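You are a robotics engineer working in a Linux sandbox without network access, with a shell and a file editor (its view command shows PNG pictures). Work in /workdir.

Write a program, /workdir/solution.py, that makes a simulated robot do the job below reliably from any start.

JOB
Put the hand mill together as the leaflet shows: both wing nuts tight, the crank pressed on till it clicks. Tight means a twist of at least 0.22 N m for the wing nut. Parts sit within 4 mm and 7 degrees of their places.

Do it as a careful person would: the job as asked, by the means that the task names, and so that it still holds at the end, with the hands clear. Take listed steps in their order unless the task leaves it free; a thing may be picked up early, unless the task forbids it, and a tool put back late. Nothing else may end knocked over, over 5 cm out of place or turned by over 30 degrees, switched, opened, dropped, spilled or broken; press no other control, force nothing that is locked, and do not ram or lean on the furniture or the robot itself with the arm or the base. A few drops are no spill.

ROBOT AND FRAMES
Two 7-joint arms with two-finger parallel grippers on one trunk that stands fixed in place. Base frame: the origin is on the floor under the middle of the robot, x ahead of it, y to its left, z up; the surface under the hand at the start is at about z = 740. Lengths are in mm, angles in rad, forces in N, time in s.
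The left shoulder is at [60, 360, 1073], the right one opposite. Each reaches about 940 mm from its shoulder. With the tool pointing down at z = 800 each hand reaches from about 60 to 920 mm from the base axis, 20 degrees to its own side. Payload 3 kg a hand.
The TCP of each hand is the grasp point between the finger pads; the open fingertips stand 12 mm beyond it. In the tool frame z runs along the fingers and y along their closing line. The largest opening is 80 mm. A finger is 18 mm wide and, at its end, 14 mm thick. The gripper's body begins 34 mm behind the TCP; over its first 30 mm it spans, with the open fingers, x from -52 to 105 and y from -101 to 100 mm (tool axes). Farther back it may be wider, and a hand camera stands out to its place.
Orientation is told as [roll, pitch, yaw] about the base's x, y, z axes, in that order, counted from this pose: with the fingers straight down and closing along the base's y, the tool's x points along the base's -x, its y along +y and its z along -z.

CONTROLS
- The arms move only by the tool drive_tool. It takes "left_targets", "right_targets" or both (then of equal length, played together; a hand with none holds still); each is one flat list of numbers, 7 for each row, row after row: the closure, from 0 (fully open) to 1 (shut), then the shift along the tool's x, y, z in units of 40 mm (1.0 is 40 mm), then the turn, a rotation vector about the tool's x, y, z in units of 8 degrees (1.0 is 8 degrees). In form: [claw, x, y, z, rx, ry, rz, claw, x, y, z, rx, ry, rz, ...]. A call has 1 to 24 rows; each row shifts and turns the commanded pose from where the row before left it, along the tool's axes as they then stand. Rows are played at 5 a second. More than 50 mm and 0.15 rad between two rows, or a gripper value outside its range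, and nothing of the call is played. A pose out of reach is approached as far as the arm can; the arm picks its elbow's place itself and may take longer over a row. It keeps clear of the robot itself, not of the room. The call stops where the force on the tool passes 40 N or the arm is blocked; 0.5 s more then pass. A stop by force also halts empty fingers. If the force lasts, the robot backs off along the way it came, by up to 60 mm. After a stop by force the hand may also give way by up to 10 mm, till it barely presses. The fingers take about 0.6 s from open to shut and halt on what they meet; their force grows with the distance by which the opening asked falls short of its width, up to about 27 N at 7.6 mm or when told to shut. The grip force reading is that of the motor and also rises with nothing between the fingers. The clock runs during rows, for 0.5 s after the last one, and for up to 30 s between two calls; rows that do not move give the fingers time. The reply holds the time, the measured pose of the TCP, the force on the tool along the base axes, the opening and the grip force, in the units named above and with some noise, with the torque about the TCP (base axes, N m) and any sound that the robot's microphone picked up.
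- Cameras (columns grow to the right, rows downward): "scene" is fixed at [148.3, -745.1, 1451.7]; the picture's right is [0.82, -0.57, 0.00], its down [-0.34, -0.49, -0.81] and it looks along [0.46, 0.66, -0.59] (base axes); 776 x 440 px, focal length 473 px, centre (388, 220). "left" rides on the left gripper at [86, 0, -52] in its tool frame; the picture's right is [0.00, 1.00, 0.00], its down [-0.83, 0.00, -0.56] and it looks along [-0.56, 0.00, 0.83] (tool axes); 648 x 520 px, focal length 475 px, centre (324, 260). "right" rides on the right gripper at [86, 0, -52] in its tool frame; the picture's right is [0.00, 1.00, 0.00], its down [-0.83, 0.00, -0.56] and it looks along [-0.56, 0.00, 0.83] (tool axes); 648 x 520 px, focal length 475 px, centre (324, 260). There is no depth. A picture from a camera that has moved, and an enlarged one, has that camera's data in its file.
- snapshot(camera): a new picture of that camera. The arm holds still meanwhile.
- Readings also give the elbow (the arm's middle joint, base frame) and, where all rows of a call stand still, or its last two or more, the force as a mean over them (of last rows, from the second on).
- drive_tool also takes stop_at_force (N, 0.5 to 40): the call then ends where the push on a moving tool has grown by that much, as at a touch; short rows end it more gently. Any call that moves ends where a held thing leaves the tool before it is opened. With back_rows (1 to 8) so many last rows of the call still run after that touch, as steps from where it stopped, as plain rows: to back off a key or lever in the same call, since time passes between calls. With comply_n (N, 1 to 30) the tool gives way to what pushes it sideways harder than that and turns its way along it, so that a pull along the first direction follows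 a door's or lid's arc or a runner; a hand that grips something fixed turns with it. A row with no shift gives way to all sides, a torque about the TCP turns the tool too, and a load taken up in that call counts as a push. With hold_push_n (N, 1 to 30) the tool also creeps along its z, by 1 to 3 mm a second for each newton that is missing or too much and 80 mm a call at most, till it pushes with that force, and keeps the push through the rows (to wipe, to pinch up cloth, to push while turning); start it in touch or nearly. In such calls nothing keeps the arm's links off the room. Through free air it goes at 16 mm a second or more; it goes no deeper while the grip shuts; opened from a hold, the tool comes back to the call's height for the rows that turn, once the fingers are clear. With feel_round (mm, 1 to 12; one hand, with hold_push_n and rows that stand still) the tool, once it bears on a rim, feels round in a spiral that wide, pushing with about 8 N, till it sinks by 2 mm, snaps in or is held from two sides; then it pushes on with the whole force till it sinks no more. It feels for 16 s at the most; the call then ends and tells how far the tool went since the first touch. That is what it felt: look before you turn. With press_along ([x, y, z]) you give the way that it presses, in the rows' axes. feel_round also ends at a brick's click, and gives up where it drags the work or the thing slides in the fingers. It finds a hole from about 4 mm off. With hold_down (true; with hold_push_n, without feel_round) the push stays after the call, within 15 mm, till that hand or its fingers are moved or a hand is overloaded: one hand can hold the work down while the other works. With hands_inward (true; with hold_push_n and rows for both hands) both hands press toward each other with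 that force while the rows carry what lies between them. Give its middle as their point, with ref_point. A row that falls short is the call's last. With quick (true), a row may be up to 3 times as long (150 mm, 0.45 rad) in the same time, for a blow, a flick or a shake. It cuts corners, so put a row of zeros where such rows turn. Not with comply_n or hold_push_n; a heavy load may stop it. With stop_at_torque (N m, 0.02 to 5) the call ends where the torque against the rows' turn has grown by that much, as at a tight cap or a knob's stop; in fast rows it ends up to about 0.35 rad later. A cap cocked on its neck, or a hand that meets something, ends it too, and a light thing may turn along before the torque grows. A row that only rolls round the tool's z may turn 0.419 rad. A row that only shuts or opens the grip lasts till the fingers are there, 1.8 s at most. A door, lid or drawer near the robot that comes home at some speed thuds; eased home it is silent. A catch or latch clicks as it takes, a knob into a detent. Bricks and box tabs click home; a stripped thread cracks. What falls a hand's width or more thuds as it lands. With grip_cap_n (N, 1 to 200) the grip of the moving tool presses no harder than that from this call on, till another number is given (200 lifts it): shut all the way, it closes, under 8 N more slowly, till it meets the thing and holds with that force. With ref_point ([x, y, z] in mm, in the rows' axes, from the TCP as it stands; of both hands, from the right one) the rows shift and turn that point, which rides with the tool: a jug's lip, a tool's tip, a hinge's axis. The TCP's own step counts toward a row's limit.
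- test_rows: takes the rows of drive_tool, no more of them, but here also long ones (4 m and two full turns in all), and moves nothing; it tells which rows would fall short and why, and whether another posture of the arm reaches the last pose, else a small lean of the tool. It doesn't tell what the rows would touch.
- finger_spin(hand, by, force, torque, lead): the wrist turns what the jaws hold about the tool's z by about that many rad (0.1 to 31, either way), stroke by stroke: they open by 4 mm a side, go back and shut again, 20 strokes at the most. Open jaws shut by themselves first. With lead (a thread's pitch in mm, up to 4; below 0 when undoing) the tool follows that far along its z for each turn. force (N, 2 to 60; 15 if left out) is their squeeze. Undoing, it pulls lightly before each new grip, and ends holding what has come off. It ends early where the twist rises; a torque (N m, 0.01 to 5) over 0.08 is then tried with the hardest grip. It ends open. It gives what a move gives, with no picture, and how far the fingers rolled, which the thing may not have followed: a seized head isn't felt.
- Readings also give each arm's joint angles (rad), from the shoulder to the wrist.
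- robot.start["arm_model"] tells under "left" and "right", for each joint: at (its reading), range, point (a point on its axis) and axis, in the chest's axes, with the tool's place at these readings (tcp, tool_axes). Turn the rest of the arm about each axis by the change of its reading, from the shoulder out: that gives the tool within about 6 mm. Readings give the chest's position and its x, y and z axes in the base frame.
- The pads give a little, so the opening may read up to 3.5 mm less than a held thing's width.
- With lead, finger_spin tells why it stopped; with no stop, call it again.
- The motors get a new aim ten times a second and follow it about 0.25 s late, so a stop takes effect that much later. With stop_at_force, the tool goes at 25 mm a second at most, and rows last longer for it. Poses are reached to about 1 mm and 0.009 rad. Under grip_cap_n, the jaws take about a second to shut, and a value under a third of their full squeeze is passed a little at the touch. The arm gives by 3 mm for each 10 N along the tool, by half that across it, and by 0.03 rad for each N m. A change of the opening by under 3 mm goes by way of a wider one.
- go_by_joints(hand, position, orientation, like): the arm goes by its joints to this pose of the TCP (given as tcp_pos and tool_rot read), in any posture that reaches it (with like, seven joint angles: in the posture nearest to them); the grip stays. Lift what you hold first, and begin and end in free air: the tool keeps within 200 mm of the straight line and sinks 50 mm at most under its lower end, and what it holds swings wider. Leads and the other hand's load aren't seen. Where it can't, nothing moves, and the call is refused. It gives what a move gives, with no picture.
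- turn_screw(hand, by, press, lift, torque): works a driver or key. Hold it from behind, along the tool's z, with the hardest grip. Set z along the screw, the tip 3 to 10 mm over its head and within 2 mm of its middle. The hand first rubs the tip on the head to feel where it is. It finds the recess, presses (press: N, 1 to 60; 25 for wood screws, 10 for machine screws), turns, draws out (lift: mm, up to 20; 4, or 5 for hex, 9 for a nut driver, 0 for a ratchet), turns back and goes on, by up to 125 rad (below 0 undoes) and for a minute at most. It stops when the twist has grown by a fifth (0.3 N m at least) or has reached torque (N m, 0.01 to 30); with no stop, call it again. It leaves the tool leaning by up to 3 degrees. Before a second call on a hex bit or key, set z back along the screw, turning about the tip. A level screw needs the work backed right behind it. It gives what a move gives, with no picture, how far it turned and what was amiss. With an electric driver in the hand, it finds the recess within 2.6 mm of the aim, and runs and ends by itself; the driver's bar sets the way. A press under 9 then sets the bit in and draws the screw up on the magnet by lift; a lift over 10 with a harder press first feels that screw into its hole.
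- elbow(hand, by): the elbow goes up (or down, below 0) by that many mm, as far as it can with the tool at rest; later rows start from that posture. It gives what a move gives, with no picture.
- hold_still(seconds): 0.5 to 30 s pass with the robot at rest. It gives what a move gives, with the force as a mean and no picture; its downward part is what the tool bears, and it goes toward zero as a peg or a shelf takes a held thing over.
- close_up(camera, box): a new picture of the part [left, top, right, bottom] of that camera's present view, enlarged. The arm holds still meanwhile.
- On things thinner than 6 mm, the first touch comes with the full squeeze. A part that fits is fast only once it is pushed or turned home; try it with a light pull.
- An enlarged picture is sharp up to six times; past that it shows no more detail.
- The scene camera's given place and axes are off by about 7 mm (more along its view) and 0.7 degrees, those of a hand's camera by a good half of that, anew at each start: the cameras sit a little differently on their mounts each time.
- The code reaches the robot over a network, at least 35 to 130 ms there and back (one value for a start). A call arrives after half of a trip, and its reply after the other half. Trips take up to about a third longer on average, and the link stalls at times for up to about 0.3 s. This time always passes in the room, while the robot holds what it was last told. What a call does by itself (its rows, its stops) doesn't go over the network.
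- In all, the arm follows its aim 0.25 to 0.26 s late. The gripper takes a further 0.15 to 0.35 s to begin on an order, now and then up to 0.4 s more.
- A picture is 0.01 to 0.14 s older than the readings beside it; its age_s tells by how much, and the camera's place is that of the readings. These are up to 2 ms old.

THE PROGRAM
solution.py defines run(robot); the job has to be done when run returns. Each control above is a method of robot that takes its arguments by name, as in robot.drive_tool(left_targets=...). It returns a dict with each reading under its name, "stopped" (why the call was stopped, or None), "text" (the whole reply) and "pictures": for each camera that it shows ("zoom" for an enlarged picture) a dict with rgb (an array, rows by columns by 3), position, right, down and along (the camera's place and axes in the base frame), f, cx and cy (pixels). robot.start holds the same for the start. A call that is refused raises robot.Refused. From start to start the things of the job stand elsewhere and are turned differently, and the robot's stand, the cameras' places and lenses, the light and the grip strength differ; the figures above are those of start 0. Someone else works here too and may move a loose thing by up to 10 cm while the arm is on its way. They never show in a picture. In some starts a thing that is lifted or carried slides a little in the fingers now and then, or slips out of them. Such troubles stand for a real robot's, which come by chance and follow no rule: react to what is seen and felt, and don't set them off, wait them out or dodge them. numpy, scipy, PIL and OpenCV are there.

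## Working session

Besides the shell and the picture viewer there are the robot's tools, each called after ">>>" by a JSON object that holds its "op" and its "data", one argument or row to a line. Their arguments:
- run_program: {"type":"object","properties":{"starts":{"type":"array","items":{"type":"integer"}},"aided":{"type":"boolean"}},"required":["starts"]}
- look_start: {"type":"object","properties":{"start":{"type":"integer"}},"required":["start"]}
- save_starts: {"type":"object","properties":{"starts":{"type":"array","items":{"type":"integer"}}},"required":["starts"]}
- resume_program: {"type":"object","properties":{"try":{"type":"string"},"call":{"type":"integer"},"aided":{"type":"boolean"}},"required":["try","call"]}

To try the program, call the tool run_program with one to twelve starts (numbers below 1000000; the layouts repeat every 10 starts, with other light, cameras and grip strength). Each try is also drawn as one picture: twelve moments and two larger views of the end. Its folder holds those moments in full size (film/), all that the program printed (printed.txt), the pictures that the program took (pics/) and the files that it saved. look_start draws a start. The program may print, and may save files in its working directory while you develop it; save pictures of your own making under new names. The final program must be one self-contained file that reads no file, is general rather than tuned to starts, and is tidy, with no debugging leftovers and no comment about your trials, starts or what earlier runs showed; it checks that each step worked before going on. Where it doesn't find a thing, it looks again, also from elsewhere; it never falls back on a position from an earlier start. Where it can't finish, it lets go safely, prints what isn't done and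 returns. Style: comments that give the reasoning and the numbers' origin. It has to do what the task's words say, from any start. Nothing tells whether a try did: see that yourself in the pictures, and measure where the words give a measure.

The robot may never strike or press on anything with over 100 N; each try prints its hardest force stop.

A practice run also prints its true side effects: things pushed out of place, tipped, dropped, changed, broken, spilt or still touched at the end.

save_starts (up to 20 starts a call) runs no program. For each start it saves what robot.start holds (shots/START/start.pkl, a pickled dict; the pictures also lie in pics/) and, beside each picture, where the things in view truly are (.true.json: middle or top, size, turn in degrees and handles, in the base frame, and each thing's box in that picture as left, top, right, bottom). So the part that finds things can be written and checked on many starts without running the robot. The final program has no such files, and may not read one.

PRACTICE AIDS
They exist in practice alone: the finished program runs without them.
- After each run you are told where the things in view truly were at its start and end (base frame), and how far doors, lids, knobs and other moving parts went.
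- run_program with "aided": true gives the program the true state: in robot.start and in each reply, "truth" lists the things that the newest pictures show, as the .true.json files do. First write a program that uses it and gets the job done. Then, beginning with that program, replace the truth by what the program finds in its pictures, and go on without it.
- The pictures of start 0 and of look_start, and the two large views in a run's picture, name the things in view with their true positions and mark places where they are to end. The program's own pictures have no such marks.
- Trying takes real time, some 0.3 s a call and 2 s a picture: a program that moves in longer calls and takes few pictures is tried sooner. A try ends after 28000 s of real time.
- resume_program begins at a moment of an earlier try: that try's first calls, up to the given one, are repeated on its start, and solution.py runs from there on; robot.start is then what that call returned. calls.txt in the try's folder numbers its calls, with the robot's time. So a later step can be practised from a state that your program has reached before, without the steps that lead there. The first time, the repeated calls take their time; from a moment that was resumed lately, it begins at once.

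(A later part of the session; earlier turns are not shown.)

```bash
cd /workdir && cat src/40_vision.py src/50_room.py
```

```text
# ----------------------------------------------------------------------------
# Seeing: things are found by their silhouettes in colour, then measured by their edges.
# ----------------------------------------------------------------------------
CAMERA = pose((86, 0, -52), axes_from((-0.5614, 0, 0.8276), Y))  # a hand's camera in its tool frame
CAMERA_DIP = 0.975  # of its view below the level, when the fingers point down


class Camera:
    """What is learnt about a hand's camera: how it really sits, and the table's colour in it."""

    def __init__(self, picture):
        self.f, self.size = picture["f"], vec(*picture["rgb"].shape[1::-1])
        self.mount = np.eye(4)
        self.table_colour = None

    def box_round(self, tool, point, radius):
        """The part of the picture that shows a ball round a point, for an enlargement."""
        q = apply(inverse(tool @ CAMERA @ self.mount), point)
        half = self.size / 2 * np.clip(2 * radius * self.f / q[2] / self.size[1], 1 / 6, 1)
        middle = np.clip(q[:2] / q[2] * self.f + self.size / 2, half, self.size - half)
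        return [int(n) for n in (*middle - half, *middle + half)]


def viewpoint(target, heading, dip, reach):
    """The tool's pose whose camera looks at target from reach mm away."""
    axes = turn(Z * heading) @ turn(Y * (dip - CAMERA_DIP)) @ FINGERS_DOWN
    return pose(target - axes @ (CAMERA[:3, 3] + reach * CAMERA[:3, 2]), axes)


def ramp(value, low, high):
    return np.clip((value - low) / (high - low), 0, 1)


class View:
    def __init__(self, picture, camera, blinds):
        axes = np.column_stack([picture[name] for name in ("right", "down", "along")])
        self.given = squared_up(pose(picture["position"], axes))
        self.camera, self.blinds = camera, blinds  # blinds: the hands, which hide things
        self.jitter = np.eye(4)  # the arm's reading is off by a few tenths of a mm in each posture
        self.f, self.centre = picture["f"], vec(picture["cx"], picture["cy"]) - 0.5
        # In logarithms a shadow or a colour cast is a mere offset.
        self.log = cv2.GaussianBlur(np.log(np.asarray(picture["rgb"], np.float32) + 10), (0, 0), 0.8)
        self.size = vec(*self.log.shape[1::-1])

    @property
    def pose(self):
        return self.given @ self.camera.mount @ self.jitter

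    def project(self, points):
        q = apply(inverse(self.pose), points)
        return q[..., :2] / np.maximum(q[..., 2:], 1) * self.f + self.centre

    def on_level(self, pixels, z):
        T = self.pose
        pixels = np.asarray(pixels, float)
        rays = np.concatenate([(pixels - self.centre) / self.f, np.ones_like(pixels[..., :1])], -1) @ T[:3, :3].T
        return T[:3, 3] + rays * (z - T[2, 3]) / np.minimum(rays[..., 2:], -1e-6)

    def inside(self, pixels, border=0):
        return np.all((pixels >= border) & (pixels <= self.size - 1 - border), -1)

    def lumps(self, thing):
        return [(colour, self.project(apply(thing.pose, corners))) for colour, corners in thing.shape.lumps]

    def covered(self, things, grow=5):
        """The pixels on these things or on a hand."""
        mask = np.zeros(self.log.shape[:2], np.uint8)
        for thing in [*things, *self.blinds]:
            for (_, corners), (_, pixels) in zip(thing.shape.lumps, self.lumps(thing)):
                if apply(inverse(self.pose) @ thing.pose, corners)[:, 2].min() > 10:
                    fill(mask, pixels)
        return cv2.dilate(mask, np.ones((grow, grow), np.uint8)) > 0

    def colours(self):
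        """For each colour a map from 0 to 1.  The table is the yardstick: against it steel and
        paper are 0.3 to 0.5 less warm, the bridge 0.8 redder, brass 0.6 and light wood 0.15 yellower."""
        red, green, blue = np.moveaxis(self.log, 2, 0)
        tones = np.dstack([red - green, green - blue, (red + green + blue) / 3])
        if self.camera.table_colour is None:
            ahead = self.on_level(np.dstack(np.indices(red.shape)[::-1]), TABLE_GUESS)
            self.camera.table_colour = np.median(tones[in_work_area(ahead) & ~self.covered([])], 0)
        warm, yellow, light = np.moveaxis(tones - self.camera.table_colour, 2, 0)
        plain = ramp(warm, 0.4, 0.25)
        return {"grey": ramp(-warm - yellow, 0.08, 0.2), "red": 1 - plain,
                "brass": ramp(yellow, 0.22, 0.36) * plain,
                "wood": ramp(yellow + 0.15 * light, 0.07, 0.16) * plain}

    def edge_points(self, thing, others):
        """The thing's edges that are in sight: places, pixels, normals in the picture."""
        eye = self.pose[:3, 3]
        spacing = max(thing.shape.size / 70, 3 * norm(thing.middle - eye) / self.f)
        places, tangents, outs = thing.shape.outline(apply(inverse(thing.pose), eye), spacing)
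        # Lifted a little off their own surface, so that it does not hide them.
        lifted, tangents = apply(thing.pose, places + 0.25 * outs), tangents @ thing.pose[:3, :3].T
        places = apply(thing.pose, places)
        pixels = self.project(places)
        seen = self.inside(pixels, 5)
        for other in [thing, *others, *self.blinds]:
            back = inverse(other.pose)
            seen[seen] = ~other.shape.hides(apply(back, lifted[seen]), apply(back, eye))
        along = unit(self.project(places + 0.01 * tangents) - pixels)
        return places[seen], pixels[seen], along[seen] @ [[0, -1], [1, 0]]

    def steps(self, pixels, normals, reach):
        """The four strongest colour steps along each normal: offsets in pixels, and weights."""
        offsets = np.arange(-reach - 2, reach + 3, dtype=np.float32)
        profile = 0
        for aside in (-3, -1.5, 0, 1.5, 3):
            where = (pixels + aside * normals @ [[0, 1], [-1, 0]])[:, None] + normals[:, None] * offsets[:, None]
            profile = profile + cv2.remap(self.log, where.astype(np.float32), None, cv2.INTER_LINEAR,
                                          borderMode=cv2.BORDER_REPLICATE) / 5
        slope = (profile[:, 2:] - profile[:, :-2]) / 2
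        grey = slope.mean(2)
        # A change of hue counts more than one of brightness, which a shadow makes too.
        strength = np.sqrt(grey ** 2 + 6 * ((slope - grey[..., None]) ** 2).sum(2))
        before, here, after = strength[:, :-2], strength[:, 1:-1], strength[:, 2:]
        peak = np.where((here > before) & (here >= after), here, 0)
        fraction = 0.5 * (before - after) / np.minimum(before - 2 * here + after, -1e-9)
        best = np.argsort(-peak, 1)[:, :4]
        peak = np.take_along_axis(peak, best, 1)
        return (np.take_along_axis(offsets[2:-2] + np.clip(fraction, -0.5, 0.5), best, 1),
                peak ** 2 / (peak ** 2 + 0.035 ** 2))


def fill(mask, pixels):
    cv2.fillConvexPoly(mask, cv2.convexHull(np.round(pixels * 8).astype(np.int32)), 1, shift=3)


# Where things can stand: between the table's near edge and its far one, and within the arms' reach.
TABLE_GUESS = 740


def in_work_area(points):
    return (points[..., 0] > 470) & (points[..., 0] < 1120) & (np.abs(points[..., 1]) < 720)


class Silhouettes:
    """Matches the silhouettes of a shape against the colours of a view, shrunk to a handy size."""

    def __init__(self, view, thing, known, table):
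        self.view, self.thing = view, thing
        span = thing.shape.size * view.f / norm(view.on_level(view.centre, table) - view.pose[:3, 3])
        self.scale = min(1.0, 70 / span)
        self.span = span
        free = ~view.covered(known)
        self.pad = int(3 * span * self.scale) + 80
        # +1 on the colour, -1 off it, 0 where something hides the table or the picture ends.
        self.maps = {colour: np.pad(cv2.resize(((2 * view.colours[colour] - 1) * free).astype(np.float32), None,
                                               fx=self.scale, fy=self.scale, interpolation=cv2.INTER_AREA), self.pad)
                     for colour in {colour for colour, _ in thing.shape.lumps}}

    def match(self, T, reach):
        """Slides the silhouette of pose T by up to reach pixels.  Returns the best score, from 1
        (its colours inside and none of them round it) down, and the pose for it."""
        thing = self.thing.at(T)
        lumps = [(colour, (pixels + 0.5) * self.scale - 0.5 + self.pad) for colour, pixels in self.view.lumps(thing)]
        every = np.vstack([pixels for _, pixels in lumps])
        low, high = np.floor(every.min(0)).astype(int) - 4, np.ceil(every.max(0)).astype(int) + 5
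        reach = int(reach * self.scale) + 1
        if low.min() < reach or np.any(high + reach > next(iter(self.maps.values())).shape[::-1]):
            return -1.0, T
        masks = {colour: np.zeros((high - low)[::-1], np.uint8) for colour in self.maps}
        for colour, pixels in lumps:
            fill(masks[colour], pixels - low)
        layers = sum(masks.values())
        scores = 0
        for colour, mask in masks.items():
            inner = (mask > 0) & (layers == 1)
            ring = (cv2.dilate(mask, np.ones((7, 7), np.uint8)) > 0) & (layers == 0)
            kernel = (inner - ring * inner.sum() / max(ring.sum(), 1)) / (2 * max((layers == 1).sum(), 1))
            window = self.maps[colour][low[1] - reach:high[1] + reach, low[0] - reach:high[0] + reach]
            scores = scores + cv2.matchTemplate(window, kernel.astype(np.float32), cv2.TM_CCORR)
        _, score, _, where = cv2.minMaxLoc(scores)
        middle = thing.middle
        moved = self.view.on_level(self.view.project(middle) + (vec(*where) - reach) / self.scale, middle[2])
        return score, shifted(T, moved - middle)

    def search(self, rests, table):
        """The best poses in each part of the picture that has some of the colour, best first."""
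        cell = max(60, 0.6 * self.span)
        found = []
        main = self.maps[self.thing.shape.lumps[0][0]]
        for pixel in itertools.product(*(np.arange(cell / 2, end + cell / 2, cell) for end in self.view.size)):
            (u0, v0), (u1, v1) = (((vec(*pixel) + s * 0.7 * cell) * self.scale + self.pad).astype(int) for s in (-1, 1))
            if (main[v0:v1, u0:u1] > 0).sum() < 0.012 * (self.span * self.scale) ** 2:
                continue
            for rest, period in rests:
                middle = apply(rest, self.thing.shape.middle)
                spot = self.view.on_level(pixel, table + middle[2])
                if in_work_area(spot):
                    tries = [self.match(pose(spot, turn(Z * yaw)) @ shifted(rest, -middle), cell / 2)
                             for yaw in np.arange(0, period, np.pi / 12)]
                    found += sorted(tries, key=lambda pair: -pair[0])[:2]
        found = [self.polish(T) for score, T in sorted(found, key=lambda pair: -pair[0])[:12] if score > 0.2]
        return [T for _, T in sorted(found, key=lambda pair: -pair[0])]

    def polish(self, T):
        """Tries finer turns at the place where the silhouette was found."""
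        middle = apply(T, self.thing.shape.middle)
        return max((self.match(pose(middle, turn(Z * yaw)) @ shifted(T, -middle), 0.15 * self.span)
                    for yaw in np.linspace(-0.2, 0.2, 9)), key=lambda pair: pair[0])


class Loose:
    """A thing whose pose is to be fitted: it may shift and turn along the axes of frame, by about slack."""

    def __init__(self, thing, frame, slack):
        self.thing, self.frame, self.slack = thing, frame, slack


HELD_STILL = [1e-3] * 3 + [1e-5] * 3
JITTER = [0.3] * 3 + [0.0007] * 3
MOUNT = [4] * 3 + [0.01] * 3  # the cameras' given places are off by this much


def fit(views, loose, scales, others=(), cameras=()):
    """Moves the loose things, and the mounts of these cameras, till their edges lie on the colour
    steps in the views.  Each edge point is drawn to the steps within about scale mm, and the
    scale is narrowed round by round.  Returns for each thing the share of its edges that was met."""
    slack = np.concatenate([item.slack for item in loose] + [JITTER] * len(views) + [MOUNT] * len(cameras))
    total = np.zeros(len(slack))
    things = [item.thing for item in loose]
    for view in views:
        view.jitter = np.eye(4)
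    for scale in scales:
        rows, offsets, weights, owners, widths = [], [], [], [], []
        for (v, view), (t, item) in itertools.product(enumerate(views), enumerate(loose)):
            places, pixels, normals = view.edge_points(item.thing, [o for o in (*things, *others) if o is not item.thing])
            if len(places) < 4:
                continue
            q = apply(inverse(view.pose), places)
            pixel_mm = q[:, 2] / view.f
            width = np.maximum(scale, 0.6 * pixel_mm)
            offset, weight = view.steps(pixels, normals, int(3 * np.median(width / pixel_mm)) + 2)
            # How far an edge moves along its normal, in mm at its depth, as its place moves.
            slope = np.column_stack([normals, -(normals * q[:, :2]).sum(1) / q[:, 2]])
            local = slope @ view.pose[:3, :3].T @ item.frame[:3, :3]
            row = np.zeros((len(places), len(slack) // 6, 6))
            row[:, t] = np.hstack([local, np.cross(apply(inverse(item.frame), places), local)])
            row[:, len(loose) + v] = -np.hstack([slope, np.cross(q, slope)])
            if view.camera in cameras:
                row[:, len(loose) + len(views) + cameras.index(view.camera)] = row[:, len(loose) + v]
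            rows.append(row.reshape(len(places), -1))
            offsets.append(offset * pixel_mm[:, None])
            weights.append(weight)
            widths.append(width)
            owners.append(np.full(len(places), t))
        if not rows:
            return [0.0] * len(loose)
        rows, offsets, weights, owners, widths = map(np.concatenate, (rows, offsets, weights, owners, widths))
        change = np.zeros(len(slack))
        for _ in range(8):
            share = weights * np.exp(-0.5 * ((offsets - (rows @ change)[:, None]) / widths[:, None]) ** 2)
            share /= share.sum(1, keepdims=True) + 0.15  # the rest stands for "none of these"
            # Neighbouring points err alike, so each counts less than its own scatter would allow.
            trust = share / (0.4 + widths[:, None]) ** 2
            change = np.linalg.solve(rows.T @ (rows * trust.sum(1)[:, None]) + np.diag(slack ** -2.0),
                                     rows.T @ (trust * offsets).sum(1) - total / slack ** 2)
        total += change
        changes = iter(nudge(six) for six in change.reshape(-1, 6))
        for item in loose:
            item.thing.pose = squared_up(item.frame @ next(changes) @ inverse(item.frame) @ item.thing.pose)
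        for view in views:
            view.jitter = view.jitter @ next(changes)
        for camera in cameras:
            camera.mount = camera.mount @ next(changes)
    return [float(share[owners == t].sum() / max((owners == t).sum(), 20)) for t in range(len(loose))]


# ----------------------------------------------------------------------------
# Keeping clear.
# ----------------------------------------------------------------------------
CLEAR = 3  # the least gap round a hand that grips; seeing and moving each err by about 1 mm


class Room:
    """The table and the things that a hand, and what it carries, must keep clear of."""

    def __init__(self, things, table):
        self.points = np.vstack([np.zeros((0, 3)), *(apply(thing.pose, thing.shape.skin) for thing in things)])
        self.tree = cKDTree(self.points)
        self.table = table

    def gap(self, tool, opening):
        boxes = hand_boxes(opening)
        near = apply(inverse(tool), self.points[self.tree.query_ball_point(backed(tool, 110)[:3, 3], 200)])
        beyond = np.maximum(np.maximum(boxes[:, :1] - near, near - boxes[:, 1:]), 0)
        return min(np.sqrt((beyond ** 2).sum(2).min(initial=1e4)), self.height(tool, opening))

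    def height(self, tool, opening):
        """Of the hand over the table.  The pads count 2.5 mm more: for flat things they have to come closer."""
        heights = tool[2, 3] - self.table + (hand_boxes(opening) * tool[2, :3]).min(1).sum(1)
        heights[[0, 2]] += 2.5
        return heights.min()

    def off_the_table(self, tool, opening):
        """The tool's pose, raised if need be till the hand is just clear of the table."""
        return shifted(tool, Z * max(CLEAR + 0.2 - self.height(tool, opening), 0))

    def gap_of(self, thing, T):
        """The gap between a thing at pose T and the other things."""
        return min(self.tree.query(apply(T, thing.shape.skin), distance_upper_bound=100)[0].min(), 100)

    def gap_of_forearm(self, arm, tool):
        """The arm is 60 mm in radius; where it puts its elbow shifts the wrist by some 25 more."""
        middles = arm.forearm(tool)
        return min(self.tree.query(middles)[0].min(), middles[:, 2].min() - self.table) - 85

    def gap_of_arm(self, arm, tool):
        gap = min(self.gap(tool, arm.opening), self.gap_of_forearm(arm, tool))
        if arm.held:
            T = tool @ arm.hold
            gap = min(gap, self.gap_of(arm.held, T), arm.held.at(T).bottom - self.table + 10)
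        return gap

    def routes(self, arm, goal):
        """Ways to a goal, the best first: out along the fingers, up, across, down and in.
        Coming within 25 mm of something counts as a detour, and within 6 rules a way out,
        except at its two ends, where the hand may have to pass through a narrow place."""
        start = arm.tool
        narrow = min(CLEAR, self.gap_of_arm(arm, start), self.gap_of_arm(arm, goal)) - 1
        ways = [[goal]]
        for out, into, rise in itertools.product((0, 40, 100), (0, 100), (0, 50, 100, 170, 250)):
            a, b = backed(start, out), backed(goal, into)
            level = max(a[2, 3], b[2, 3]) + rise
            ways.append([a, shifted(a, Z * (level - a[2, 3])), shifted(b, Z * (level - b[2, 3])), b, goal])
        waiting = []
        for length, way in sorted(((sum(map(distance, [start, *way], way)), way) for way in ways), key=first):
            while waiting and waiting[0][0] <= length:
                yield waiting.pop(0)[1]
            poses, cost = [], length
            for tool in arm.path(way, 12):
                gap, at_an_end = self.gap_of_arm(arm, tool), min(distance(tool, start), distance(tool, goal)) < 80
                if gap < (narrow if at_an_end else 6) or arm.stretch(tool) > REACH + 1:
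                    break
                cost += 0.3 * max(25 - gap, 0) ** 2
                # Near things each step is a row; in free air three of them are, which is 180 mm a second.
                if gap < 40 or len(poses) < 2 or not fits_a_row(poses[-2], tool):
                    poses.append(tool)
                else:
                    poses[-1] = tool
            else:
                waiting = sorted([*waiting, (cost, poses)], key=first)
        yield from (poses for _, poses in waiting)


def first(items):
    return items[0]


def fits_a_row(A, B):
    return distance(A, B) < 37 and turn_between(A, B) < 0.13
```

```bash
cd /workdir && cat src/60_bench.py
```

```text
# ----------------------------------------------------------------------------
# The bench: what is known of the things on it, and how they are found, picked up and put down.
# ----------------------------------------------------------------------------
SEEN = 0.55  # share of its edges that must be met; a thing that is there has 0.65 to 0.9
FOUND = 1.15  # the least score in a view; the right thing has 1.25 to 1.75, a wrong one up to 1.05
# How far a fit may move a thing on the table: along x, y, z and about them.
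IN_PLACE, LEVEL, ASKEW = [2, 2, 0.4, 0.002, 0.002, 0.3], [20, 20, 0.7, 0.02, 0.02, 0.3], [20, 20, 5, 0.2, 0.2, 0.3]
# The scales of a fit.  The coarse ones reach farther, but can be drawn to a neighbouring edge.
COARSE, FINE = (4, 2.5, 1.5, 1, 0.6), (1.5, 1.2, 1, 0.8, 0.6)


def tilts(thing):
    """Poses of a thing as it would lean with one side or another raised."""
    middle = thing.middle
    poses = [pose(middle, turn(0.3 * way)) @ shifted(thing.pose, -middle) for way in (X, Y, -X, -Y)]
    return [shifted(T, Z * (thing.bottom - thing.at(T).bottom)) for T in poses]


class Bench:
    def __init__(self, robot):
        self.robot = robot
        readings = dict(robot.start)
        self.arms = {side: Arm(robot, side, readings) for side in ("left", "right")}
        self.table = TABLE_GUESS
        # The mill is screwed down with its studs to the left; the leaflet leans back, facing the robot.
        self.mill = Thing("mill", mill_shape(), resting(AXIS_HEIGHT, turn(-Z * 0.4), 0.8))
        self.leaflet = Thing("leaflet", leaflet_shape(), resting(0, turn(-Z * 0.6), 1.2))
        self.block = Thing("block", Shape("wood").box((-35, -35, 0), (35, 35, 20)), resting(0, period=np.pi / 2))
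        self.rack = Thing("rack", Shape("wood").box((-53, -18, -47), (56, 84, -25)))  # in the eared plate's frame
        self.parts = [Auger(), EaredPlate(), HubbedPlate(), Bridge(), WingNut(-1), WingNut(1), Crank(), Hopper()]

    def other(self, arm):
        return self.arms["right" if arm.side == "left" else "left"]

    def known(self, *but):
        things = self.mill, self.leaflet, self.block, self.rack, *self.parts
        return [thing for thing in things if thing.pose is not None and thing not in but]

    def hand(self, arm, fingers_only=False):
        return Thing("hand", hand_shape(arm.opening, fingers_only)).at(arm.tool)

    def room(self, arm, *but):
        return Room([*self.known(arm.held, *but), self.hand(self.other(arm))], self.table)

    def home(self, part, offset=0.0, roll=0.0):
        """A part's place on the mill, or a place that far out along its axis."""
        return rolled(self.mill.pose @ part.home @ pose(Y * offset), roll)

    # -- Moving ---------------------------------------------------------------
    def try_travel(self, arm, goal, then=()):
        """Goes to the goal if a clear way to it, and the poses after it, are in reach."""
        room = self.room(arm)
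        if room.gap_of_arm(arm, goal) > 2:
            for poses in itertools.islice(room.routes(arm, goal), 3):
                if arm.reaches([*poses, *then] or [goal]):
                    if not arm.follow(poses):
                        raise Setback(f"the {arm.side} arm was stopped on its way")
                    return True
        return False

    def travel(self, arm, goal):
        if not self.try_travel(arm, goal):
            self.park(self.other(arm))
            self.park(arm)
            if not self.try_travel(arm, goal):
                raise Setback(f"the {arm.side} arm has no clear way")

    def park(self, arm):
        """High over its own side of the table, in the middle of its reach."""
        return self.try_travel(arm, pose((560, 520 * arm.sign, self.table + 340), FINGERS_DOWN))

    # -- Looking --------------------------------------------------------------
    def view(self, arm, picture):
        return View(picture, arm.camera, [self.hand(arm, fingers_only=True), self.hand(self.other(arm))])

    def look(self, arm, point=None, radius=None):
        """A new view, enlarged round a point if one is given."""
        if point is None:
            return self.view(arm, self.robot.snapshot(camera=arm.side)["pictures"][arm.side])
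        reply = self.robot.close_up(camera=arm.side, box=arm.camera.box_round(arm.tool, point, radius))
        return self.view(arm, reply["pictures"]["zoom"])

    def looks(self, arm, viewpoints):
        """The views from those of the viewpoints that the arm can get to."""
        for tool in viewpoints:
            if self.try_travel(arm, tool):
                yield self.look(arm)

    def overviews(self, arm, near=None):
        """Viewpoints from four sides of a place, and then over the whole table, nearest first."""
        if near is not None:
            for heading, dip in ((0, 1.15), (-1.5, 0.85), (1.2, 0.85), (-2.8, 1.0)):
                yield viewpoint(vec(*near[:2], self.table), heading * arm.sign, dip, 400)
        spots = [vec(x, y * arm.sign, self.table) for x in (640, 860) for y in (-150, 100, 350, 570)]
        near = vec(700, 250 * arm.sign, self.table) if near is None else near
        for spot in sorted(spots, key=lambda spot: norm(spot - near)):
            yield viewpoint(spot, 0, 1.1, 480)

    def rate(self, view, thing, T, slack, scales=COARSE):
        """Fits a thing to one view, beginning at pose T.  Returns a score, to which
        edges and silhouette each add up to 1, and the pose."""
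        found = thing.at(T)
        share, = fit([view], [Loose(found, pose(found.middle), slack)], scales, self.known(thing))
        return share + self.silhouettes(view, thing).match(found.pose, 0)[0], found.pose

    def silhouettes(self, view, thing):
        return Silhouettes(view, thing, self.known(thing, self.rack), self.table)

    def sight(self, view, thing, search=True):
        """Looks for a thing in a view, first where it was, and notes its pose if it is there."""
        best = 0, None
        if thing.pose is not None:
            best = max((self.rate(view, thing, thing.pose, IN_PLACE, scales) for scales in (COARSE, FINE)), key=first)
        if search and best[0] < 1.3:
            guesses = self.silhouettes(view, thing).search(thing.rests, self.table)[:4]
            best = max([best, *(self.rate(view, thing, T, LEVEL) for T in guesses)], key=first)
        if best[0] > FOUND:
            thing.pose = best[1]
        return best[0] > FOUND

    def hints(self, view, part):
        """The likeliest poses in a view, with their scores, of a part that may have fallen and lie anyhow."""
        guesses = self.silhouettes(view, part).search((*part.rests, *part.falls), self.table)
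        guesses += [tilted for T in guesses[:2] for tilted in tilts(part.at(T))]
        fits = sorted((self.rate(view, part, T, ASKEW) for T in guesses), key=first, reverse=True)
        return [(score, T) for score, T in fits[:3] if score > 0.9]

    def examine(self, arm, view, part):
        """Follows up a hint from two more sides, since one view tells little of how a part leans."""
        views, hints = [view], self.hints(view, part)
        if not hints:
            return False
        middle = part.at(hints[0][1]).middle
        sides = (viewpoint(middle, heading * arm.sign, 0.85, 300) for heading in (-1.4, 0.2, -2.6, 1.2, -0.6))
        for view in itertools.islice(self.looks(arm, sides), 2):
            views.append(view)
            hints += self.hints(view, part)
        scores, guesses = zip(*hints)
        return max(scores) > FOUND and self.best_fit(part, guesses, pose(middle), [10] * 3 + [0.2] * 3, views) > SEEN

    def find(self, arm, part):
        strayed = part.last_seen is not None
        for looker in (arm, self.other(arm)):
            if not looker.held:
                looker.jaws(80)
                for view in self.looks(looker, self.overviews(looker, part.last_seen.middle if strayed else None)):
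                    if self.examine(looker, view, part) if strayed else self.sight(view, part):
                        return
                self.park(looker)
        raise Setback(f"the {part.name} is not to be seen")

    def feel_mills_height(self, arm):
        """Touches the rim of the mill's neck with the fingertips; returns how far it is from where it seemed."""
        def tool(height):
            return self.mill.pose @ pose((-20, NECK_Y, NECK_TOP + 12 + height), hand_axes(ORIGIN, arm.easy_yaw))

        arm.jaws(0)
        self.travel(arm, tool(12))
        arm.settle(tool(8), near=1)
        touched = not arm.move(tool(-8), step=2, stop_at_force=3)
        height = arm.tool[2, 3] - tool(0)[2, 3]
        arm.move(tool(30), step=8)
        arm.jaws(80)
        if not touched:
            raise Setback("the mill is not where it seemed")
        return height

    def find_mill(self, views):
        """Finds the mill, and learns from it how the cameras sit: seen from several sides, it can
        only be in one place.  Its height, which views from above tell least well, is felt."""
        more = (self.looks(arm, self.overviews(arm)) for arm in self.arms.values())
        if not any(self.sight(view, self.mill) for view in itertools.chain(views, *more)):
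            raise Setback("the mill is not to be seen")
        views, middle = [], apply(self.mill.pose, (0, -25, 0))

        def refit(height_slack):
            loose = Loose(self.mill, self.mill.pose, [15, 15, height_slack, 0.002, 0.002, 0.1])
            return fit(views, [loose], (6, 4, 2.5, 1.5, 1, 0.6), cameras=[arm.camera for arm in self.arms.values()])[0]

        for arm in (self.arms["right"], self.arms["left"]):
            self.park(self.other(arm))
            sides = (0.4, 0.5, 270), (-0.7, 0.9, 240), (-1.6, 0.55, 300), (-2.0, 0.75, 240), (-2.8, 0.8, 250)
            for view in self.looks(arm, (viewpoint(middle, heading * arm.sign, *rest) for heading, *rest in sides)):
                views.append(view)
                refit(6)
        self.mill.pose = shifted(self.mill.pose, Z * self.feel_mills_height(arm))
        if len(views) < 6 or refit(0.01) < SEEN:
            raise Setback("the mill could not be measured")
        self.table = self.mill.pose[2, 3] - AXIS_HEIGHT

    def survey(self):
        """Finds everything round the mill; the unmistakable things first, as they hide the others."""
        auger, eared, hubbed, bridge, *nuts, crank, hopper = self.parts
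        for side, wanted in (("right", [self.leaflet, hopper, crank, self.block]),
                             ("left", [hubbed, eared, auger, bridge, *nuts])):
            arm = self.arms[side]
            self.park(self.other(arm))
            spots = [apply(self.mill.pose, (x, y * arm.sign, -AXIS_HEIGHT))
                     for x, y in ((130, 260), (40, 150), (60, 400))]
            viewpoints = [viewpoint(spot, 0, 1.0, 490) for spot in spots]
            if side == "right":
                viewpoints.insert(0, viewpoint(apply(self.mill.pose, (330, -100, -60)), 0, 0.8, 560))
            for view in self.looks(arm, viewpoints):
                wanted = [thing for thing in wanted if not self.sight(view, thing)]
                if not wanted:
                    break
            for part in self.parts:
                if part in wanted:
                    self.find(arm, part)
        self.rack.pose = eared.pose

    def best_fit(self, part, guesses, frame, slack, views):
        """Fits a part from each guess and keeps the best; returns the share of its edges that was met.
        The mill is fitted along, held still: that takes out what is left of the cameras' errors."""
        fits = []
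        for guess in guesses:
            loose = [Loose(part.at(guess), frame, slack), Loose(self.mill.at(self.mill.pose), self.mill.pose, HELD_STILL)]
            share, _ = fit(views, loose, (3, 2, 1.3, 0.8, 0.5, 0.4), self.known(part, self.mill))
            fits.append((share, loose[0].thing.pose))
        share, T = max(fits, key=first)
        if share > SEEN:
            part.pose = T
        return share

    def measure(self, arm, views):
        """Measures how the held part sits in the fingers; False if it cannot be made out.
        It can swing between the pads, and slide down or out by more than one fit makes up."""
        part, slack = arm.held, [3, 1, 3, 0.05, 0.15, 0.05]
        before = part.pose
        share = self.best_fit(part, [before], arm.tool, slack, views)
        if share < 0.78 or distance(part.pose, before) > 3:
            slid = [shifted(before, by * way) for by in (6, 12, 18) for way in (-Z, arm.tool[:3, 2])]
            share = self.best_fit(part, [part.pose, *slid], arm.tool, slack, views)
        arm.hold = inverse(arm.tool) @ part.pose
        return share > SEEN

    # -- Picking up and putting down --------------------------------------------
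    def holds(self, arm, part, room, to_mount, count=20):
        """The best clear ways to grip a part where it lies, as (cost, grip, the part's pose for it)."""
        ways, clear = [], []
        for grip, T in part.ways_to_grip(to_mount, self.table):
            if (T @ grip.pose)[2, 2] < -0.1:
                change = turn_between(T, self.home(part, 0, grip.roll)) if to_mount else 0
                ways.append((grip.cost + arm.strain(T @ grip.pose) + 0.6 * change, grip, T))
        for cost, grip, T in sorted(ways, key=first):
            tool = room.off_the_table(T @ grip.pose, grip.opening)
            passed = [*(backed(tool, by) for by in np.linspace(0, part.hover, 4)), part.lifted(tool)]
            if distance(tool, T @ grip.pose) > 5.5 or max(map(arm.stretch, passed)) > REACH:
                continue
            gaps = (min(room.gap(there, grip.opening), room.gap_of_forearm(arm, there)) for there in passed)
            gaps = list(itertools.takewhile(lambda gap: gap > CLEAR, gaps))
            if len(gaps) == len(passed):
                clear.append((cost - min(*gaps, 20) / 15, grip, T))
                if len(clear) == count:
                    break
        return sorted(clear, key=first)

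    def hover(self, arm, part, to_mount):
        """Brings the open hand over a part and makes sure that it still lies there.  Returns the
        grip, or None if there is no way to grip it."""
        for _ in range(4):
            sure = False
            if part.pose is None:
                self.find(arm, part)
                # Found again where it was missed, it is merely hard to make out from over the grip.
                sure = part.last_seen is not None and norm(part.middle - part.last_seen.middle) < 4
            for _, grip, T in self.holds(arm, part, self.room(arm, part), to_mount):
                if abs(arm.opening - grip.opening) > 2:
                    arm.jaws(grip.opening)
                if self.try_travel(arm, backed(T @ grip.pose, part.hover), then=[T @ grip.pose]):
                    break
            else:
                return None
            part.pose = T
            if not (sure or self.sight(self.look(arm), part, search=False)):
                part.lost()
            elif distance(part.pose @ grip.pose, T @ grip.pose) < 8 and turn_between(T, part.pose) < 0.25:
                return grip
        raise Setback(f"the {part.name} keeps being elsewhere")

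    def pick(self, arm, part, to_mount):
        """Picks a part up; False if there is no way to grip it."""
        self.put_back(arm)
        grip = self.hover(arm, part, to_mount)
        if not grip:
            return False
        tool = self.room(arm).off_the_table(part.pose @ grip.pose, grip.opening)
        arm.move(backed(tool, part.hover - 5), backed(tool, 35), step=12)
        arm.settle(backed(tool, 35), near=0.7)
        if arm.move(tool, step=5, stop_at_force=5):
            arm.settle(tool)
        if distance(arm.tool, tool) < 3 and arm.shut():
            if abs(arm.opening - grip.width) < 2.5 or (not to_mount and arm.opening > EMPTY):
                arm.held, arm.grip, arm.hold = part, grip, inverse(arm.tool) @ part.pose
                part.taken_from = part.pose
                if arm.move(part.lifted(tool), step=5, stop_at_force=15):
                    return True
                arm.move(tool, step=5, stop_at_force=10)
        self.let_go(arm, grip.opening)
        part.lost()
        raise Setback(f"the fingers did not get hold of the {part.name}")

    def let_go(self, arm, opening):
        arm.held = None
        arm.jaws(min(opening, 80))
        arm.move(backed(arm.tool, 50), step=8)

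    def cost_of_pick(self, arm, part, room):
        """A part that can only be moved needs a further pick, which counts 10."""
        for extra, to_mount in ((0, True), (10, False)):
            for cost, _, _ in self.holds(arm, part, room, to_mount, count=3):
                return cost + extra
        return 20

    def free_places(self, arm, part):
        """Poses for the held part on bare table, best first: with room round them, and turned so
        that the part is easily picked up for mounting."""
        room, own, grip = self.room(arm), self.arms[part.side], arm.grip
        lying = part.at(part.to_set_down(arm.hold, part.taken_from))
        centred = shifted(lying.pose, -vec(*lying.middle[:2], lying.bottom))
        spots = [apply(self.mill.pose, (x, y * own.sign - 60, -AXIS_HEIGHT))
                 for x, y in itertools.product(range(-40, 161, 40), range(230, 500, 40))]
        spots.sort(key=lambda spot: norm(spot - part.middle) - 10 * room.gap_of(part, pose(spot) @ centred))
        places = []
        for (rank, spot), yaw in itertools.product(enumerate(spots[:10]), np.arange(-4, 4) * np.pi / 4):
            there = part.at(pose(spot, turn(Z * yaw)) @ centred)
            tool = room.off_the_table(arm.carrying(there.pose), grip.opening)
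            if min(room.gap_of(part, there.pose) - 10, room.gap(tool, grip.opening)) > CLEAR and not self.in_cranks_way(there):
                next_pick = self.cost_of_pick(own, part.at(part.settled(there.pose)), room)
                places.append((rank / 5 + abs(yaw) / 2 + arm.strain(tool) + next_pick, there.pose))
        return [T for _, T in sorted(places, key=first)]

    def put_down(self, arm, places):
        """Sets the held part down at the first of these poses that it can be brought to."""
        part, leeway, room = arm.held, 6, self.room(arm)
        for T in places[:20]:
            tool = room.off_the_table(arm.carrying(T), arm.opening)
            if self.try_travel(arm, shifted(tool, Z * 35), then=[tool]):
                self.measure(arm, [self.look(arm)])
                if distance(room.off_the_table(arm.carrying(T), arm.opening), arm.carrying(T)) < 4:
                    tool = arm.carrying(T)
                if arm.move(shifted(tool, Z * 26), step=5, stop_at_force=4):
                    arm.settle(shifted(tool, Z * 26), near=0.6)
                    arm.move(room.off_the_table(shifted(tool, -Z * 4), arm.opening), step=3, stop_at_force=3)
                if part.bottom < part.at(T).bottom + leeway:
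                    self.let_go(arm, arm.grip.opening)
                    part.pose = part.settled(shifted(T, (part.middle - part.at(T).middle) * (1, 1, 0)))
                    return
                # Something may lie there.  An early touch at a second place too means that the part hangs low.
                arm.move(shifted(arm.tool, Z * 25), step=8)
                leeway = 40
        raise Setback(f"there is no place to put the {part.name} down")

    def put_back(self, arm):
        if arm.held:
            part = arm.held
            self.put_down(arm, [part.taken_from] * (part.last_seen is None) + self.free_places(arm, part))

    def behind(self, arm, part, shift, room):
        """The easiest clear pose from which the shut fingers can push a part by shift, or None."""
        way, aside, itself = unit(shift), unit(np.cross(Z, shift)), Room([part], self.table)
        skin = apply(part.pose, part.shape.skin) - part.middle
        tools = []
        for off in np.array([0, -0.15, 0.15]) * part.shape.size:
            met = skin[(np.abs(skin @ aside - off) < 15) & (skin[:, 2] + part.middle[2] < part.bottom + 30)]
            if len(met):
                tips = part.middle * (1, 1, 0) + off * aside + ((met @ way).min() - 20) * way + self.table * Z
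                for yaw, lean in itertools.product(np.arange(12) * np.pi / 6, (-0.55, 0, 0.5, 0.9)):
                    tool = room.off_the_table(backed(pose(tips, turn(Z * yaw) @ turn(Y * lean) @ FINGERS_DOWN), 12), 0)
                    tools.append((arm.strain(tool) + abs(off) / 10, tool))
        for _, tool in sorted(tools, key=first):
            coming = [backed(tool, by) for by in (0, 25, 50)]
            passed = [*coming, *(shifted(there, share * shift) for there in coming[::2] for share in (0.5, 1))]
            if (all(arm.stretch(there) < REACH and room.gap(there, 0) > CLEAR and room.gap_of_forearm(arm, there) > CLEAR
                    for there in passed) and all(itself.gap(there, 0) > CLEAR for there in coming)):
                return tool
        return None

    def shoves(self, part):
        """Ways to push a part over the table, as (arm, the tool's first pose, its shift), first
        those after which the part can be gripped.  It is kept 25 mm from the table's near edge."""
        own, found = self.arms[part.side], []
        room = Room(self.known(part), self.table)
        for heading in np.arange(12) * np.pi / 6:
            way = turn(Z * heading) @ X
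            for length in (25, 50, 75, 100):
                there = part.at(shifted(part.pose, length * way))
                edge = apply(inverse(self.mill.pose) @ there.pose, part.shape.skin)[:, 0].min() - TABLE_EDGE
                if room.gap_of(part, there.pose) < min(room.gap_of(part, part.pose), CLEAR) or edge < 25:
                    break
                for arm in (own, self.other(own)):
                    tool = self.behind(arm, part, (length + 8) * way, room)
                    if tool is not None:
                        cost = self.cost_of_pick(own, there, room) - distance(there.pose, self.mill.pose) / 30
                        found.append((cost + arm.strain(tool), (arm, tool, (length + 8) * way)))
                        break
        return [shove for _, shove in sorted(found, key=first)]

    def shove(self, part):
        """Pushes a part out of a place where it cannot be gripped; False if there is no way to."""
        for arm, tool, shift in self.shoves(part):
            self.park(self.other(arm))
            arm.jaws(0)
            if self.try_travel(arm, backed(tool, 50), then=[tool, shifted(tool, shift)]):
                arm.settle(backed(tool, 50), near=0.7)
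                if arm.move(tool, step=5, stop_at_force=5):
                    arm.move(shifted(tool, shift), step=5, stop_at_force=10)
                part.pose = shifted(part.pose, (arm.tool - tool)[:3, 3] * (1, 1, 0))
                part.lost()
                arm.move(backed(arm.tool, 50), step=8)
                return True
        return False

    def carry_off(self, arm, part):
        """Moves a part to a free place; False if this arm cannot grip it."""
        self.park(self.other(arm))
        if not self.pick(arm, part, to_mount=False):
            return False
        self.measure(arm, [self.look(arm)])
        self.put_down(arm, self.free_places(arm, part))
        return True

    def set_aside(self, part):
        """Gets a part to a better place.  If its own hand cannot grip it, the neighbours within
        that hand's half width are moved; then the other hand tries, and at last it is pushed."""
        own = self.arms[part.side]
        if self.carry_off(own, part):
            return
        loose = [other for other in self.known(part) if other in self.parts[3:] and not other.on_mill]
        gaps = [(Room([other], self.table).gap_of(part, part.pose), other) for other in loose]
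        for gap, neighbour in sorted(gaps, key=first):
            if gap < 100 and self.carry_off(self.arms[neighbour.side], neighbour):
                raise Setback(f"the {neighbour.name} lay too close to the {part.name}")
        if not self.carry_off(self.other(own), part):
            raise Setback(f"the {part.name} " + ("had to be pushed" if self.shove(part) else "cannot be got at"))
```

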